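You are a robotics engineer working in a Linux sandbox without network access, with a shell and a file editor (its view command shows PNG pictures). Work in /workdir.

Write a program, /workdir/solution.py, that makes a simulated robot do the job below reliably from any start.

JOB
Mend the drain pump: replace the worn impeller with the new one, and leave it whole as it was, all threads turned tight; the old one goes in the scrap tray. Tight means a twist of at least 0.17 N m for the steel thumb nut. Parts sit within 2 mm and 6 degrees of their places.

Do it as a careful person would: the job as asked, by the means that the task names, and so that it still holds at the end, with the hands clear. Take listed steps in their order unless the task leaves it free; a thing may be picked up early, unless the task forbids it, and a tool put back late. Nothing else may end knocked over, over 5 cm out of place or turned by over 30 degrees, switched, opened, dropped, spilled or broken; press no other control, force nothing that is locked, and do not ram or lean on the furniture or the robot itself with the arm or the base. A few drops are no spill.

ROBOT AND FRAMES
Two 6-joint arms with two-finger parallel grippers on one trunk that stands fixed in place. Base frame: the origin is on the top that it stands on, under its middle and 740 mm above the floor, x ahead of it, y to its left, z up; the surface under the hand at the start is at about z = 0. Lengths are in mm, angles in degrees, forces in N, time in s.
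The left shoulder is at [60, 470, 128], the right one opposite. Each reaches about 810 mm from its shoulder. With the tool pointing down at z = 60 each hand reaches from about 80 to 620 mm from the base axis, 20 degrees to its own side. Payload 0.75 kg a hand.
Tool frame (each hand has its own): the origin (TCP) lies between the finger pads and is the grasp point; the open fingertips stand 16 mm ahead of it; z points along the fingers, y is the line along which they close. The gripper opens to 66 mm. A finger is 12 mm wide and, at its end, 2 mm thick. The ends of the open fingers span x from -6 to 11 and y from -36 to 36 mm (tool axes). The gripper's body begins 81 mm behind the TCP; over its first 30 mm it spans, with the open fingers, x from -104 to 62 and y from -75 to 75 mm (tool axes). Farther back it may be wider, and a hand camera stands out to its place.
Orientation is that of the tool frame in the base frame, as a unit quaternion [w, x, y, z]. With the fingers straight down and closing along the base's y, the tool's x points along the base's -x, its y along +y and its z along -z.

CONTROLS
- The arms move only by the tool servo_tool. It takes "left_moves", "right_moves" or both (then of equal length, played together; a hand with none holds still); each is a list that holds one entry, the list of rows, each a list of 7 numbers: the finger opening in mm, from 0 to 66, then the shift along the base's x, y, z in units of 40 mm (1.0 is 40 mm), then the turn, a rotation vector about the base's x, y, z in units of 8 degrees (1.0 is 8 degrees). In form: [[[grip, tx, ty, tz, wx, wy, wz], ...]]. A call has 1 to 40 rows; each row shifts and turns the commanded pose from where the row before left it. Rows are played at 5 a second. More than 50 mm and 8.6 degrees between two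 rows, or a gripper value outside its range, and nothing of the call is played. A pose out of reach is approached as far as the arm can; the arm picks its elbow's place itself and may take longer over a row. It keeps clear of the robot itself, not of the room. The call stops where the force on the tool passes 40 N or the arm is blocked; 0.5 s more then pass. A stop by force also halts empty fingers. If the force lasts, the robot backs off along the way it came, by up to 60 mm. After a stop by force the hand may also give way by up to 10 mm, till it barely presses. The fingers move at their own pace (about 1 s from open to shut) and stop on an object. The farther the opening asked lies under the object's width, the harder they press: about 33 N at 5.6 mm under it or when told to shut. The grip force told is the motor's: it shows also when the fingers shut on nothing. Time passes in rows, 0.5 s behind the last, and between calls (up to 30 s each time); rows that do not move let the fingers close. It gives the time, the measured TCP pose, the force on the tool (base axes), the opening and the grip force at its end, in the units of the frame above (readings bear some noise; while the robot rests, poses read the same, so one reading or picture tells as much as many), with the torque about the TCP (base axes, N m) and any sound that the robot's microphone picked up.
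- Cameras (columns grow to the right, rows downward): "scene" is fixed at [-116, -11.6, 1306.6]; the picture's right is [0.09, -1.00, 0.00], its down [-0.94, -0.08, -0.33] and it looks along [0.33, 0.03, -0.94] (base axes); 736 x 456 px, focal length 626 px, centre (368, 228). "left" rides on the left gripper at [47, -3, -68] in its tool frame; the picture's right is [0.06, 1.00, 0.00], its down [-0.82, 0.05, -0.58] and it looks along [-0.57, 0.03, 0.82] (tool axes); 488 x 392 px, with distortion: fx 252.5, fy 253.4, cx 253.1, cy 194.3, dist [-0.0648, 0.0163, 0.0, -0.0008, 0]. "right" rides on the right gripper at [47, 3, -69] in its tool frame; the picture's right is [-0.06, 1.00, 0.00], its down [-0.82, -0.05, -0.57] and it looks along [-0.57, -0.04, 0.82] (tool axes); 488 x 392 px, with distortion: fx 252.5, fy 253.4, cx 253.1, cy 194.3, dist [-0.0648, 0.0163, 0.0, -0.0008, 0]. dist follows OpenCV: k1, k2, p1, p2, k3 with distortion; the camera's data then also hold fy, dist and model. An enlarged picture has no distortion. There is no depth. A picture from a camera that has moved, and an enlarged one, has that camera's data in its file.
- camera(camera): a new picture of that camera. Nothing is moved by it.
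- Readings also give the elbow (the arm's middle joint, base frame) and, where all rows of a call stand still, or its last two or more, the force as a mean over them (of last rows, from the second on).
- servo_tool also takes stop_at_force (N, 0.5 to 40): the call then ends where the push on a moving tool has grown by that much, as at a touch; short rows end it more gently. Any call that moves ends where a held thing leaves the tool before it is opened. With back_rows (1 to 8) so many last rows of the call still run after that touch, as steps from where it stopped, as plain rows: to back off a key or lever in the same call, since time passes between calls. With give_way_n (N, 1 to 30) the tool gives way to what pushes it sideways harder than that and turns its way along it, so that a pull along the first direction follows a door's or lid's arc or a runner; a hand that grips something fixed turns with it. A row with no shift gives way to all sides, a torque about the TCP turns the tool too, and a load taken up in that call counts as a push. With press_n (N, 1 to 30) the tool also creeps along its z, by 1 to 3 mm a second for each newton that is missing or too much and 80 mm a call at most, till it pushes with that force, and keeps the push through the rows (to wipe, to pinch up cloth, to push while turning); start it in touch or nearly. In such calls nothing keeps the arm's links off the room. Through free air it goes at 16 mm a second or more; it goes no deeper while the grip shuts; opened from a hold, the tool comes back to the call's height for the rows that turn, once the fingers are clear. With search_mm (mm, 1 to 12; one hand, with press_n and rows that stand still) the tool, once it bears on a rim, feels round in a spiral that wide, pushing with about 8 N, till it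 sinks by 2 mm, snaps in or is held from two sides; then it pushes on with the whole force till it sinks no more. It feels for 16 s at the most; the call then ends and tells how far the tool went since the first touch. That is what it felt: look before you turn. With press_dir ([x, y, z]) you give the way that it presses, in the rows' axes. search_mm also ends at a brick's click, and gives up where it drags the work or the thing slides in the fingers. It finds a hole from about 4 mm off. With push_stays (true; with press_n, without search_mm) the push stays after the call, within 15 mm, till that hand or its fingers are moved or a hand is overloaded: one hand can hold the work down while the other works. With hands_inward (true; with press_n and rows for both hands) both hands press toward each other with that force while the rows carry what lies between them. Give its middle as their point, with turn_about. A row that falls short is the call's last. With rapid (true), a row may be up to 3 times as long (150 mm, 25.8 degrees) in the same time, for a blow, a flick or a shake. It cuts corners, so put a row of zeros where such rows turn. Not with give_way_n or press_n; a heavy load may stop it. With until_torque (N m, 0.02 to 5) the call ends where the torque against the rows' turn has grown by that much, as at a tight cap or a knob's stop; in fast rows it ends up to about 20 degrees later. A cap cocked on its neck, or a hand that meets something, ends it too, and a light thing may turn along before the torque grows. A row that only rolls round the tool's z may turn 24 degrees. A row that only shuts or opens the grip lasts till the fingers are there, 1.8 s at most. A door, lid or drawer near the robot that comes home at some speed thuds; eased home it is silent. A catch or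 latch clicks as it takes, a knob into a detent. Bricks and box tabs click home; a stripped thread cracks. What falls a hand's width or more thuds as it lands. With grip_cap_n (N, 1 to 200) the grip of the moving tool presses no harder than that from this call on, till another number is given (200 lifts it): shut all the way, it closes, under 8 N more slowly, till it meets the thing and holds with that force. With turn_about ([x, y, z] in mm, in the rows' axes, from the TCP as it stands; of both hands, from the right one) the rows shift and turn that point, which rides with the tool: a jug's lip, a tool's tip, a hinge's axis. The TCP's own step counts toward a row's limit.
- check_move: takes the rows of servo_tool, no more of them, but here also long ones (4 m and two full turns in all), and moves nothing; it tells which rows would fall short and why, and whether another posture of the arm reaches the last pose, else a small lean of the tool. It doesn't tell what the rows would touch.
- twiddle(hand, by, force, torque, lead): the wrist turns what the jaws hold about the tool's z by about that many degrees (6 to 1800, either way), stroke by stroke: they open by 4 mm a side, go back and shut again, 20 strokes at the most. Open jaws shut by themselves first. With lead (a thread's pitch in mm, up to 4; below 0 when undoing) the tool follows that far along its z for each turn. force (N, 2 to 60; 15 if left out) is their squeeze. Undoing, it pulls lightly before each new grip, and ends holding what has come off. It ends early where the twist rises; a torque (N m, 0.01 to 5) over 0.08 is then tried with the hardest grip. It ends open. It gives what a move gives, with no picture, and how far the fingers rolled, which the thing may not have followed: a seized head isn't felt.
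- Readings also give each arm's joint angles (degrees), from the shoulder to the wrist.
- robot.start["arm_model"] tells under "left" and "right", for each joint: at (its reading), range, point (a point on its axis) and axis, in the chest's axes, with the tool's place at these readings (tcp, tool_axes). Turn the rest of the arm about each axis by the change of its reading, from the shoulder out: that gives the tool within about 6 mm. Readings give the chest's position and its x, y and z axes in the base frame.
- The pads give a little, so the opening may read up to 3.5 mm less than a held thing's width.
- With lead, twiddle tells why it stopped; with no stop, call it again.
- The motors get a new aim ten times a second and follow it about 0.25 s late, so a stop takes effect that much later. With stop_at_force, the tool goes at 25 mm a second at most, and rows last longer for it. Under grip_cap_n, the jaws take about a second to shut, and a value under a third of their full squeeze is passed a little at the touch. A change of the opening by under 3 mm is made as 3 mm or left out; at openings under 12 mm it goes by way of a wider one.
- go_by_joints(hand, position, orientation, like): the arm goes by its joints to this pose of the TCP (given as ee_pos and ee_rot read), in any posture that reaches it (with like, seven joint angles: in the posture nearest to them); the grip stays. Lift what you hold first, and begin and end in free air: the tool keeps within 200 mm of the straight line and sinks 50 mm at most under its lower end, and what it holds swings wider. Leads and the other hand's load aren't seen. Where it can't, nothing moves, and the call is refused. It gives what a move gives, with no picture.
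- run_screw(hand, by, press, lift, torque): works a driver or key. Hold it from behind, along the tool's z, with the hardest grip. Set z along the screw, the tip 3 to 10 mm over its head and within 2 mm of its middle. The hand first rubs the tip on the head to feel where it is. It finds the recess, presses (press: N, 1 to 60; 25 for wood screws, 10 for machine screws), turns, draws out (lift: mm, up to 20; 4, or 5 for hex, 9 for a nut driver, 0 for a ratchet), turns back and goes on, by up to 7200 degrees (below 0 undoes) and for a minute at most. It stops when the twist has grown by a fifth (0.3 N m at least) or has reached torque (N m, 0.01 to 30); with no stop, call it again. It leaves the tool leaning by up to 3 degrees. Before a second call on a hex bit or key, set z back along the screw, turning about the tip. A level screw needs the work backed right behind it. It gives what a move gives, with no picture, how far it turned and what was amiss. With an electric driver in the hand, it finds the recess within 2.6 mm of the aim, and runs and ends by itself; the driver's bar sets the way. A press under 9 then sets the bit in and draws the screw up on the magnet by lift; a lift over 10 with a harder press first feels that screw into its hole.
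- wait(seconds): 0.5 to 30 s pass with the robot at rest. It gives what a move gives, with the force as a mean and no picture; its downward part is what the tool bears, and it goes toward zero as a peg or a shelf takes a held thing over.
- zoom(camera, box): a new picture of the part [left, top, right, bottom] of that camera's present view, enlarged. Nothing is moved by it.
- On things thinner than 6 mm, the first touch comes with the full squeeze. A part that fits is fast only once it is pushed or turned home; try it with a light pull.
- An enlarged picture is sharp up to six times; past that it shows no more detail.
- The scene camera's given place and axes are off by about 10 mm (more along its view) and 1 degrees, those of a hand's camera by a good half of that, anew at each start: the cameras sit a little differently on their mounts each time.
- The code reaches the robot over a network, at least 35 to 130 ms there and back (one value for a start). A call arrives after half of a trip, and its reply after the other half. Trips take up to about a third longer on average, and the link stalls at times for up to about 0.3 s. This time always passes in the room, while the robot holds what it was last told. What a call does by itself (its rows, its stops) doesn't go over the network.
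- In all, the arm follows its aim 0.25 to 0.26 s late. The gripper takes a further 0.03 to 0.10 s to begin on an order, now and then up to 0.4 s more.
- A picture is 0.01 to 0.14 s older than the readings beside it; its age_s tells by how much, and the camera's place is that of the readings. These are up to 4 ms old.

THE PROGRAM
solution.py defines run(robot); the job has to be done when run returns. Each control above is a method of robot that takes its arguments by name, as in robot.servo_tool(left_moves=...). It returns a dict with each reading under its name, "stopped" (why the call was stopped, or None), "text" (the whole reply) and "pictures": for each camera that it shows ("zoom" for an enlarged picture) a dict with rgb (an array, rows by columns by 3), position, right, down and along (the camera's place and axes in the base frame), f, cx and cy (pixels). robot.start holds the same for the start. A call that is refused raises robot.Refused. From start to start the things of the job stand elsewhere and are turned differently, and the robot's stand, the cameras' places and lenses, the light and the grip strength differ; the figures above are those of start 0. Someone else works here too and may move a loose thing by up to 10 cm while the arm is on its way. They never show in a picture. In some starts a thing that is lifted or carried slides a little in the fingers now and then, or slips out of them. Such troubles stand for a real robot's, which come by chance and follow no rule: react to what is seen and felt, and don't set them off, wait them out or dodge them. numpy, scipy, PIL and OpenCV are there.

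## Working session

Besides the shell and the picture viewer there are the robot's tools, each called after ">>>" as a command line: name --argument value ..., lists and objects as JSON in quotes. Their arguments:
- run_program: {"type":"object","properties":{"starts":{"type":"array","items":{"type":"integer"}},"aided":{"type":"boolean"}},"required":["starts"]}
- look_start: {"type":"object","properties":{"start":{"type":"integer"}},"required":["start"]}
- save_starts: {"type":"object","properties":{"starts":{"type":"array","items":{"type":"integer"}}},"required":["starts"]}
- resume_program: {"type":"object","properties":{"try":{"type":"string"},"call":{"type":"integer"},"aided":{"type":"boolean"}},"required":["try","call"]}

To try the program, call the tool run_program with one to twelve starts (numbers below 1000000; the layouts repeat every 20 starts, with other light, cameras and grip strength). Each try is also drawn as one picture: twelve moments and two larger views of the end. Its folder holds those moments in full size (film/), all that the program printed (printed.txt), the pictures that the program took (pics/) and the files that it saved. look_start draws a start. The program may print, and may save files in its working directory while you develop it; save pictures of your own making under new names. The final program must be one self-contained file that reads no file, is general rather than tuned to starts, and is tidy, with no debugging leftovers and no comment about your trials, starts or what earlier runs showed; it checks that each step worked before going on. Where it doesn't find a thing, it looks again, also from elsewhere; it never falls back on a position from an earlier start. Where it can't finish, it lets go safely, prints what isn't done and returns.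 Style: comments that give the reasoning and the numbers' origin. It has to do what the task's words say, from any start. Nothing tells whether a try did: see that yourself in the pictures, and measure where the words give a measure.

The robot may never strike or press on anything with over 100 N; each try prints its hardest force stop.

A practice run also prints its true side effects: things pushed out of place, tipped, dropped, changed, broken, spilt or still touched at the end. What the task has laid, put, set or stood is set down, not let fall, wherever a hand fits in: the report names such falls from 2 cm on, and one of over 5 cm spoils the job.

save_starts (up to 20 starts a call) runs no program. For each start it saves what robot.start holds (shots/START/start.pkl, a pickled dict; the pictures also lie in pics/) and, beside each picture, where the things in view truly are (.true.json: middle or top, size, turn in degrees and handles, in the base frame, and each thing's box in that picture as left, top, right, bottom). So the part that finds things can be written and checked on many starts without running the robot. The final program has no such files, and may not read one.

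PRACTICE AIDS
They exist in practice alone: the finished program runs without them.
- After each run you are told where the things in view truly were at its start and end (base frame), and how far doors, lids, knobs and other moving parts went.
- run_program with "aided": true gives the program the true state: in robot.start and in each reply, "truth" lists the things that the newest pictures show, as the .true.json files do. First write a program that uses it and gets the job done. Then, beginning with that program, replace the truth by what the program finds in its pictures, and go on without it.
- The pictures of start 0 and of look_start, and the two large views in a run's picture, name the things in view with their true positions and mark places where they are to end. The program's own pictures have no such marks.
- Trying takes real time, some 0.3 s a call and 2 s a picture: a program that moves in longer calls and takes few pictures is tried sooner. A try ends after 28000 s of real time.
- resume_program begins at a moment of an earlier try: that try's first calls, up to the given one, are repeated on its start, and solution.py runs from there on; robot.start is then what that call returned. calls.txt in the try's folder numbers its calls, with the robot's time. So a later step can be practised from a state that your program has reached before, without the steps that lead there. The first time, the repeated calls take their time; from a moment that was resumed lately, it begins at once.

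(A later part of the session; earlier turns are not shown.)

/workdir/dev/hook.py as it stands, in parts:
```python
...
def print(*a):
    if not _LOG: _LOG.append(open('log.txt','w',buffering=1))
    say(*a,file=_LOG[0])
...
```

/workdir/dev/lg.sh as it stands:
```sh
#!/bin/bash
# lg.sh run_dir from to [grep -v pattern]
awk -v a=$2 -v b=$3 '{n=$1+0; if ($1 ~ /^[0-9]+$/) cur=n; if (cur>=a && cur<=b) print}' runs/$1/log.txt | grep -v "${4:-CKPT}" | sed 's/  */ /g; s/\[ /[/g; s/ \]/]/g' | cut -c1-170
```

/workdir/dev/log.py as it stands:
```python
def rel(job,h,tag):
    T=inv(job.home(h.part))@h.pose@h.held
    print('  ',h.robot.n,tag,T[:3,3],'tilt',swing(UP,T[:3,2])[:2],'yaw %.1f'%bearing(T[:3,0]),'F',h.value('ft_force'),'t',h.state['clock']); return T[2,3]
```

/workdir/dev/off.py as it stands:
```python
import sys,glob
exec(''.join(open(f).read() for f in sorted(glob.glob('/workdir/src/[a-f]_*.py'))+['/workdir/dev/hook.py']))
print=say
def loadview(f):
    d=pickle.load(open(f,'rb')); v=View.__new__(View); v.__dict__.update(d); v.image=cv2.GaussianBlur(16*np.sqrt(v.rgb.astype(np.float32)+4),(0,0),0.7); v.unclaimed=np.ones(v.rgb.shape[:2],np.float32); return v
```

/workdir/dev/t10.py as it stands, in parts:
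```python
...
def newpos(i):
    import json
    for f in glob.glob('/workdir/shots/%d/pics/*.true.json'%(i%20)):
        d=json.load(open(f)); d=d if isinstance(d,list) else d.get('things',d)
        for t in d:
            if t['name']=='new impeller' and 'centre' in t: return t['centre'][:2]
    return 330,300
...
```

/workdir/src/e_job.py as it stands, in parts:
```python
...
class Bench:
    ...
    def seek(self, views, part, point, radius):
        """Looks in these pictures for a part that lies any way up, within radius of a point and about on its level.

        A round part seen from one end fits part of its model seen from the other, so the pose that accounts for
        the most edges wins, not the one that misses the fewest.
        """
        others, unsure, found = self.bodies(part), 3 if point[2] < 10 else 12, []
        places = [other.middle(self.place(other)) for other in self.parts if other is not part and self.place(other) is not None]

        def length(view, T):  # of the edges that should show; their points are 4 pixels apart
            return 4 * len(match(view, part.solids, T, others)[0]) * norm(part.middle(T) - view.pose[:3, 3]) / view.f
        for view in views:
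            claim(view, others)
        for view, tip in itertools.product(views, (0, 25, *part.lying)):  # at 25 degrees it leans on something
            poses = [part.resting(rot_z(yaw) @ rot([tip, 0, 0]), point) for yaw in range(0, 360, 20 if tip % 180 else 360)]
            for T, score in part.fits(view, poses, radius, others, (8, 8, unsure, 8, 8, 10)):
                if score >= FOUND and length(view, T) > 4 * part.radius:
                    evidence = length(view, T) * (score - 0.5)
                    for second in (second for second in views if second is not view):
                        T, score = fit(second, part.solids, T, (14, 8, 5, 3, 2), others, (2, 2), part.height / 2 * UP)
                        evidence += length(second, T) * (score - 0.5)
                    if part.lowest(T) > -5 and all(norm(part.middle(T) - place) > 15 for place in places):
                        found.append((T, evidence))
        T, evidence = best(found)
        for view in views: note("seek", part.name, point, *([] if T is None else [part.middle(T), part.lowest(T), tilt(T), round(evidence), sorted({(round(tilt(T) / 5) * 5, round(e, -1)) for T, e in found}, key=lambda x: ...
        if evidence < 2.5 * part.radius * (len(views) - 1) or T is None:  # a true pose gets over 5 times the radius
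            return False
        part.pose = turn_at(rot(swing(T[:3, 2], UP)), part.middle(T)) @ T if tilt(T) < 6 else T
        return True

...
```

```bash
cd /workdir; cat > dev/sh.sh <<'E'
#!/bin/bash
# sh.sh run from to name : short log with truth of one part only
dev/lg.sh $1 $2 $3 'CKPT\|trim\|cal \|turn\|fingers \|pump \|fitted\| tray \| plan \|found\|stops so far: [0-9]*, the hardest at [0-9.]* N$' >/dev/null
awk -v a=$2 -v b=$3 '{n=$1+0; if ($1 ~ /^[0-9]+$/) cur=n; if (cur>=a && cur<=b) print}' runs/$1/log.txt | grep -v "CKPT\| trim \| cal \| turn \| fingers 0\| pump 0\| fitted \| tray \| plan \| found \| lift \|hardest at [0-9.]* N$\|${5:-NOTHING}" | python3 -c "
import sys,re
last=None
for l in sys.stdin:
    l=re.sub(r'\s+',' ',l.strip()).replace('[ ','[').replace(' ]',']').replace('thumb ','').replace(' impeller','')
    l=re.sub(r'(\d\d)\.\d+',r'\1',l)
    if ' TRUE ' in l:
        t=' | '.join(p for p in l.split(' TRUE ')[1].split(' | ') if p.startswith('$4'))
        if t==last: continue
        last=t; l='   T '+t
    elif ' seek ' in l:
        if l==globals().get('ls'): continue
        ls=l
    print(l[:175])
"
E
chmod +x dev/sh.sh; dev/sh.sh 035_start9 58 230 new | head -60
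```

```text
   T new 432 73 14 165 128
76 133 seek new [310 -132 0.]
77 133 seek new [326 -144 0.]
78 133 seek new [199 -210 0.]
79 133 seek new [194 -298 4.]
80 133 seek new [318 -338 0.]
81 133 seek new [176 144 0.]
84 143 seek new [424 70 0.] [425 75 14] 0.27 127 61 [(125, np.float64(60)), (35, np.float64(20)), (25, np.float64(20)), (5, np.float64(10))]
88 152 seek new [425 75 0.27] [426 73 15] 1.13 126 205 [(125, np.float64(200)), (125, np.float64(190)), (155, np.float64(30))]
88 152 grasp left 15 119 46 -65 7.95
90 157 loose new 0.74 [431. 84 24] [-0.06 0.14 0.42] 126
95 161 loose new 0.76 [431 83 22] [0.22 -0.75 -1.27] 127
98 TRUTH pump leaflet [558. -10. 133. -86. 0.] -> [562. -11. 133. -87. 0.]
103 168 missed 0.0
MISHAP 103 the fingers miss the new do>step>fetch>take
   T new 439 60 14 130 128
119 195 seek new [245 59 0.]
120 195 seek new [233 22 0.]
121 195 seek new [246 -124 0.] [251 -104 13] -0.74 136 86 [(135, np.float64(90)), (135, np.float64(60))]
126 212 seek new [251 -104 0.]
129 220 seek new [431 83 0.] [432 61 14] 0.05 126 120 [(125, np.float64(120)), (180, np.float64(20))]
133 229 seek new [432 61 0.05] [432 61 14] 0.12 127 218 [(125, np.float64(220)), (125, np.float64(190)), (130, np.float64(0.0))]
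133 229 grasp left 19 133 46 -107 6.0
135 235 loose new 0.8 [443 67 24] [0.67 0.77 2.19] 125
139 238 loose new 0.81 [441 66 23] [-1.15 -0.46 -0.89] 129
146 245 missed 43
MISHAP 146 the fingers miss the new do>step>fetch>take
   T new 319 401 329 -96 120
   T new 407 114 204 -123 136
168 282 seek new [231 21 0.]
169 282 seek new [441 66 0.]
   T new 288 91 213 -137 136
172 288 seek new [327 -151 4.]
173 288 seek new [303 48 88.]
174 288 seek new [303 48 112.]
175 288 seek new [303 48 0.]
   T new 288 91 214 -137 136
176 288 seek new [303 48 48.]
177 288 seek new [303 48 132.] [377 51 146] 132 175 37 [(175, np.float64(40)), (125, np.float64(20))]
   T new 393 71 225 160 133
181 306 seek new [377 51 132]
   T new 196 251 325 -135 145
191 321 seek new [330 -152 4.]
192 321 seek new [312 -322 0.]
   T new 196 250 325 -135 145
193 321 seek new [-27 26 0.] [-38 -5.14 23] -0.06 26 27 [(25, np.float64(30)), (30, np.float64(20)), (175, np.float64(20)), (175, np.float64(10))]
[195 servo_tool] right hand out of reach, approached as far as the arm can: row 19 (row 19: the arm would meet the robot's body; short by 14 mm and 4.0 degrees)
[197 servo_tool] right hand out of reach, approached as far as the arm can: row 11 (row 11: the arm would meet the robot's body; short by 4.0 mm and 5.0 degrees)
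   T new 323 401 328 -95 120
198 335 seek new [-38 -5.14 0.]
   T new 196 250 323 -135 145
201 343 seek new [-68 -26 0.] [-46 -15 14] -1.72 5.2 26 [(125, np.float64(30)), (5, np.float64(30)), (5, np.float64(20))]
[203 servo_tool] right hand out of reach, approached as far as the arm can: row 20 (row 20: the arm would meet the robot's body; short by 5.0 mm and 1.0 degrees)
[205 servo_tool] right hand out of reach, approached as far as the arm can: row 2 (row 2: the arm would meet the robot's body; short by 6.0 mm and 7.0 degrees)
   T new 324 402 330 -96 120
206 353 seek new [-46 -15 0.32]
   T new 195 250 324 -134 145
209 361 seek new [-132 151 0.]
   T new 323 402 328 -96 120
213 368 seek new [324 -141 4.]
```

```bash
cd /workdir && sed -i 's/round(e, -1))/int(round(e, -1)))/' src/e_job.py; sed -i "s/    l=re.sub(r'(\\\\d\\\\d)/    l=re.sub(r'np.float64.([0-9.-]*).',r'\\\\1',l)\n&/" dev/sh.sh; dev/sh.sh 035_start12 190 360 nut ' down \| loose ' | cut -c1-150 | head -50
```

```text
   T nut 395 78 117 -78 54 | nut 188 23 103 -156 0
210 354 seek nut [384 1.56 0.] [382 1.13 9.77] 0.46 175 72 [(5, 70), (175, 70)]
214 364 seek nut [382 1.13 0.46] [382 0.85 8.46] -0.27 179 209 [(180, 210), (0, 130), (0, 50), (10, -50)]
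214 364 grasp right 0 -147 23 49 33
228 387 held 0.7 [1.55 2.09 10] [-4.64 -146 0.]
   T nut 374 -3 16 36 178 | nut 188 23 103 -156 0
228 387 spot [351 -90 20] 140 50 146 40 right False
230 409 held 0.79 [-0.15 -0.09 11] [-0.66 -146 0.]
   T nut 350 -99 13 49 140 | nut 188 23 103 -156 0
238 422 seek nut [351 -98 0.] [350 -106 8.88] 0.07 178 214 [(180, 210), (180, 200), (0, 100), (0, 90), (25, 80)]
238 422 grasp right 0 147 23 85 32
253 445 held 0.76 [1.52 -0.49 11] [-5. 146 0.]
   T nut 348 -108 23 52 179 | nut 188 23 103 -156 0
253 445 spot [352 -101 20] 140 50 146 49 right False
255 467 held 0.76 [-0.04 -0. 11] [-5.35 146 0.]
   T nut 347 -98 13 -24 142 | nut 188 23 103 -156 0
263 479 seek nut [348 -96 0.] [347 -85 8.59] -0.25 178 203 [(180, 200), (0, 100), (0, 80), (170, 70), (35, 50)]
263 479 grasp right 0 -147 23 -62 31
274 496 held 0.7 [0.86 0.25 11] [-0.21 -148 0.]
   T nut 344 -89 21 -34 179 | nut 188 23 103 -156 0
274 496 spot [351 -90 20] 140 50 148 40 right False
276 520 held 0.76 [-0.06 0.02 11] [0.09 -148 0.]
   T nut 348 -105 9 31 180 | nut 188 23 103 -156 0
285 534 seek nut [348 -96 0.] [348 -102 8.81] 0.03 178 197 [(180, 200), (180, 190), (0, 110), (5, 90), (25, 70)]
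285 534 grasp right 0 140 23 76 39
298 556 held 0.7 [1.54 0.87 11] [-2.66 139 0.]
   T nut 346 -106 24 31 179 | nut 188 23 103 -156 0
298 556 spot [352 -101 20] 140 50 139 44 right False
300 584 held 0.81 [-0.06 -0.02 11] [-3.24 139 0.]
   T nut 342 -87 9 -44 180 | nut 188 23 103 -156 0
308 597 seek nut [348 -97 0.] [343 -86. 8.47] -0.37 178 181 [(180, 180), (0, 110), (0, 80), (15, 50), (25, 50)]
308 597 grasp right 0 140 23 81 38
322 620 held 0.75 [1.4 0.13 11] [1.95 140 -0.]
   T nut 338 -91 23 -43 179 | nut 188 23 103 -156 0
322 620 spot [352 -101 20] 140 50 140 45 right False
324 647 held 0.79 [-0.05 -0.07 11] [0.21 140 -0.]
   T nut 349 -87 9 -150 180 | nut 188 23 103 -156 0
332 660 seek nut [349 -96 0.] [350 -85 8.55] -0.24 178 216 [(180, 220), (180, 200), (0, 130), (0, 120), (10, 50)]
332 660 grasp right 0 140 23 82 38
342 680 held 0.79 [1.43 1.02 11] [-1.19 140 0.]
   T nut 348 -88 22 -149 179 | nut 188 23 103 -156 0
342 680 spot [352 -101 20] 140 50 140 45 right False
344 708 held 0.82 [0.07 0.13 10] [2.39 140 -0.]
   T nut 348 -98 13 114 142 | nut 188 23 103 -156 0
352 721 seek nut [349 -96 0.] [348 -89 8.72] -0.07 178 186 [(180, 190), (180, 180), (5, 80), (5, 70), (15, 50)]
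MISHAP 352 the nut can't be brought into the left hand do>step>fetch
```

```bash
cd /workdir && dev/sh.sh 035_start3 490 945 strainer ' down ' | cut -c1-140 | head -90
```

```text
   T strainer 481 317 13 160 180
510 835 seek strainer [476 317 0.] [476 319 12] -1.06 178 272 [(180, 270), (130, 160), (120, 90), (25, 80), (25, 70)]
514 846 seek strainer [476 319 0.] [477 318 11] -1.81 179 526 [(180, 530), (180, 520), (5, 40), (5, 20), (125, 20)]
514 846 grasp left 0 -140 59 112 40
516 854 loose strainer 0.93 [478 318 24] [0.97 -0.18 0.46] 179
520 857 loose strainer 0.9 [478 318 24] [-0.16 -0.19 0.35] 179
525 862 held 0.87 [-0.65 -0.04 10] [-0.21 -138 0.]
   T strainer 479 318 27 160 179
525 862 spot [332 446 34] 100 50 138 -0.04 left False
527 867 held 0.86 [-0.04 -0.02 11] [-0.31 -138 0.]
   T strainer 290 449 17 125 180
535 880 seek strainer [320 446 4.] [286 450 15] 2.44 179 620 [(180, 620), (180, 610), (180, 580), (175, 480), (180, 420)]
535 880 grasp left 0 140 59 25 39
537 891 loose strainer 0.88 [285 449 27] [-0.79 -0.31 -0.3] 178
539 892 loose strainer 0.88 [285 449 28] [-0.38 0.03 0.5] 178
543 896 held 0.88 [0.31 -0.73 11] [-2.24 139 0.]
   T strainer 285 447 36 125 179
543 896 spot [310 440 34] 100 50 139 123 left False
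545 901 held 0.79 [-0.24 -0.12 11] [-0.22 141 0.]
   T strainer 356 467 17 89 180
553 914 seek strainer [321 448 4.] [352 468 15] 2.36 179 610 [(180, 610), (180, 600), (175, 550), (175, 450), (15, 290)]
553 914 grasp left 0 133 59 35 46
555 925 loose strainer 0.87 [351 468 27] [-1.59 -0.13 -0.73] 179
558 927 loose strainer 0.8 [351 468 27] [0.22 -0.11 0.44] 179
562 931 held 0.84 [0.04 -0.74 11] [0.5 133 -0.]
   T strainer 351 465 36 89 179
562 931 spot [310 439 34] 90 50 133 131 left False
564 937 held 0.8 [0.03 -0.08 11] [1.9 132 -0.]
   T strainer 362 481 17 -35 180
572 950 seek strainer [320 447 4.] [356 476 17] 3.03 175 159 [(175, 160), (175, 140)]
572 950 grasp left 0 133 59 -25 44
574 956 loose strainer 0.54 [364 480 26] [8.16 3.12 -3.27] 173
MISHAP 574 the strainer is not where it was do>step>fetch>take>reach_for>see
592 983 seek strainer [362 483 4.] [357 482 15] 2.69 178 240 [(180, 240), (20, 160), (170, 140), (10, 130), (20, 110)]
596 992 seek strainer [357 482 2.69] [358 481 15] 2.25 179 515 [(180, 510), (180, 500), (170, 310), (170, 220), (15, 160)]
596 992 grasp left 0 140 59 -14 39
598 999 loose strainer 0.0
MISHAP 598 the strainer is not where it was do>step>fetch>take>reach_for>see
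616 1025 seek strainer [361 483 0.] [358 481 13.] -0.14 178 252 [(180, 250), (20, 180), (170, 150), (20, 150), (20, 140)]
620 1034 seek strainer [358 481 0.] [358 481 15] 2.09 179 504 [(180, 500), (175, 310), (180, 290), (20, 150), (20, 130)]
620 1034 grasp left 0 133 59 -18 46
622 1041 loose strainer 0.0
MISHAP 622 the strainer is not where it was do>step>fetch>take>reach_for>see
640 1067 seek strainer [361 483 4.] [357 482 15] 2.79 178 240 [(180, 240), (20, 150), (10, 140), (5, 140), (170, 140)]
644 1077 seek strainer [357 482 2.79] [358 481 15] 2.19 179 513 [(180, 510), (175, 350), (5, 130), (25, 130), (20, 120)]
644 1077 grasp left 0 140 59 -28 39
646 1083 loose strainer 0.95 [358 482 28] [0.98 0.64 0.34] 179
648 1084 loose strainer 0.87 [358 481 29] [-0.27 -0.85 0.91] 177
652 1088 held 0.89 [-0.18 -0.93 11] [9.87 139 -0.]
   T strainer 357 482 34 -35 179
652 1088 spot [550 488 30] 100 50 139 -98 left False
654 1093 held 0.87 [-1.36 0.15 12] [4.01 139 -0.]
   T strainer 562 480 29 17 101
662 1108 seek strainer [559 479 0.] [596 461 10] -2.36 179 575 [(180, 570), (180, 470), (175, 390), (180, 370), (5, 300)]
662 1108 grasp left 0 -133 59 -117 47
664 1116 loose strainer 0.96 [596 459 22] [0.24 -2.21 -0.47] 179
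668 1119 loose strainer 0.9 [597 459 23] [0.49 0.5 0.5] 179
677 1127 held 0.94 [-0.99 0.29 11] [-0.91 -131 0.]
   T strainer 600 460 27 -27 179
677 1127 spot [560 460 30] 90 50 131 62 left False
679 1135 held 0.75 [-0.99 0.58 12] [0.19 -132 0.]
   T strainer 563 450 34 178 90
687 1147 seek strainer [558 450 0.] [563 407 13] -0.23 175 188 [(175, 190), (120, 130), (180, 120), (20, 100)]
687 1147 grasp left 0 133 59 58 43
689 1157 loose strainer 0.89 [562 398 23] [-0.7 -7.96 -3.11] 178
694 1160 loose strainer 0.86 [560 398 23] [-2.35 -0.16 0.23] 178
699 1165 held 0.85 [0.87 0.44 10] [5.06 136 -0.]
   T strainer 564 397 33 -175 179
699 1165 spot [551 456 30] 100 50 137 -92 left False
701 1172 held 0.82 [-0.27 0.17 11] [2.24 137 -0.]
   T strainer 595 419 13 62 180
709 1185 seek strainer [558 449 0.] [590 421 11] -1.06 179 412 [(180, 410), (180, 380), (175, 260), (180, 240), (170, 240)]
709 1185 grasp left 0 -133 59 -113 46
711 1192 loose strainer 0.98 [591 419 22] [0.44 -1.73 -1.67] 179
716 1196 loose strainer 0.91 [591 419 23] [0.06 0.05 0.53] 179
726 1205 held 0.93 [-1.51 1.28 10] [2.67 -132 0.]
   T strainer 594 420 27 62 179
726 1205 spot [560 460 30] 90 50 132 62 left False
728 1212 held 0.9 [0.03 0.03 11] [3.23 -132 0.]
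   T strainer 547 406 13 -129 180
736 1225 seek strainer [557 452 0.] [544 413 10] -4.79 172 267 [(175, 270), (175, 260), (20, 250), (120, 180), (115, 180)]
736 1225 grasp left 0 -126 59 -113 47
738 1232 loose strainer 0.95 [544 406 22] [-1.75 -5.41 -0.02] 179
743 1236 loose strainer 0.86 [544 406 23] [0.12 -0.11 0.75] 179
747 1240 held 0.9 [-1.04 0.34 11] [6.93 -132 0.]
   T strainer 545 406 25 -130 179
747 1240 spot [561 460 30] 90 50 132 63 left False
749 1247 held 0.91 [0.05 0. 11] [7.34 -132 0.]
   T strainer 553 407 13 12 180
757 1259 seek strainer [555 451 0.] [549 409 11] -1.54 178 440 [(180, 440), (175, 340), (170, 300), (5, 280), (25, 270)]
```

```bash
cd /workdir && ls src dev old && wc -l src/*.py && cat b.sh
```

```text
dev:
Ts.pkl
a3.py
a4.py
arm.pkl
base.py
c1.py
c2.py
collect.py
d1.py
drop.py
e1.py
e10.py
e11.py
e12.py
e13.py
e14.py
e15.py
e16.py
e17.py
e18.py
e19.py
e2.py
e20.py
e3.py
e4.py
e5.py
e6.py
e7.py
e8.py
e9.py
ed.py
f1.py
f2.py
f3.py
full.py
g1.py
g2.py
geofit.py
hook.py
k1.py
kin.py
lay.py
lg.sh
lib.py
log.py
models.py
mont.py
off.py
prof.py
prof2.py
raw.py
sh.sh
t1.py
t10.py
t2.py
t3.py
t4.py
t5.py
t6.py
t7.py
t8.py
t9.py
u1.py
u2.py
u3.py
vis.py

old:
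src1
src2
src3
src4
src5
src6

src:
a_geom.py
b_models.py
c_vision.py
d_hand.py
e_job.py
f_work.py
   82 src/a_geom.py
  116 src/b_models.py
  293 src/c_vision.py
  390 src/d_hand.py
  414 src/e_job.py
  447 src/f_work.py
 1742 total
#!/bin/bash
cat src/[a-f]_*.py dev/hook.py dev/log.py $1 > solution.py; python3 -m py_compile solution.py
```

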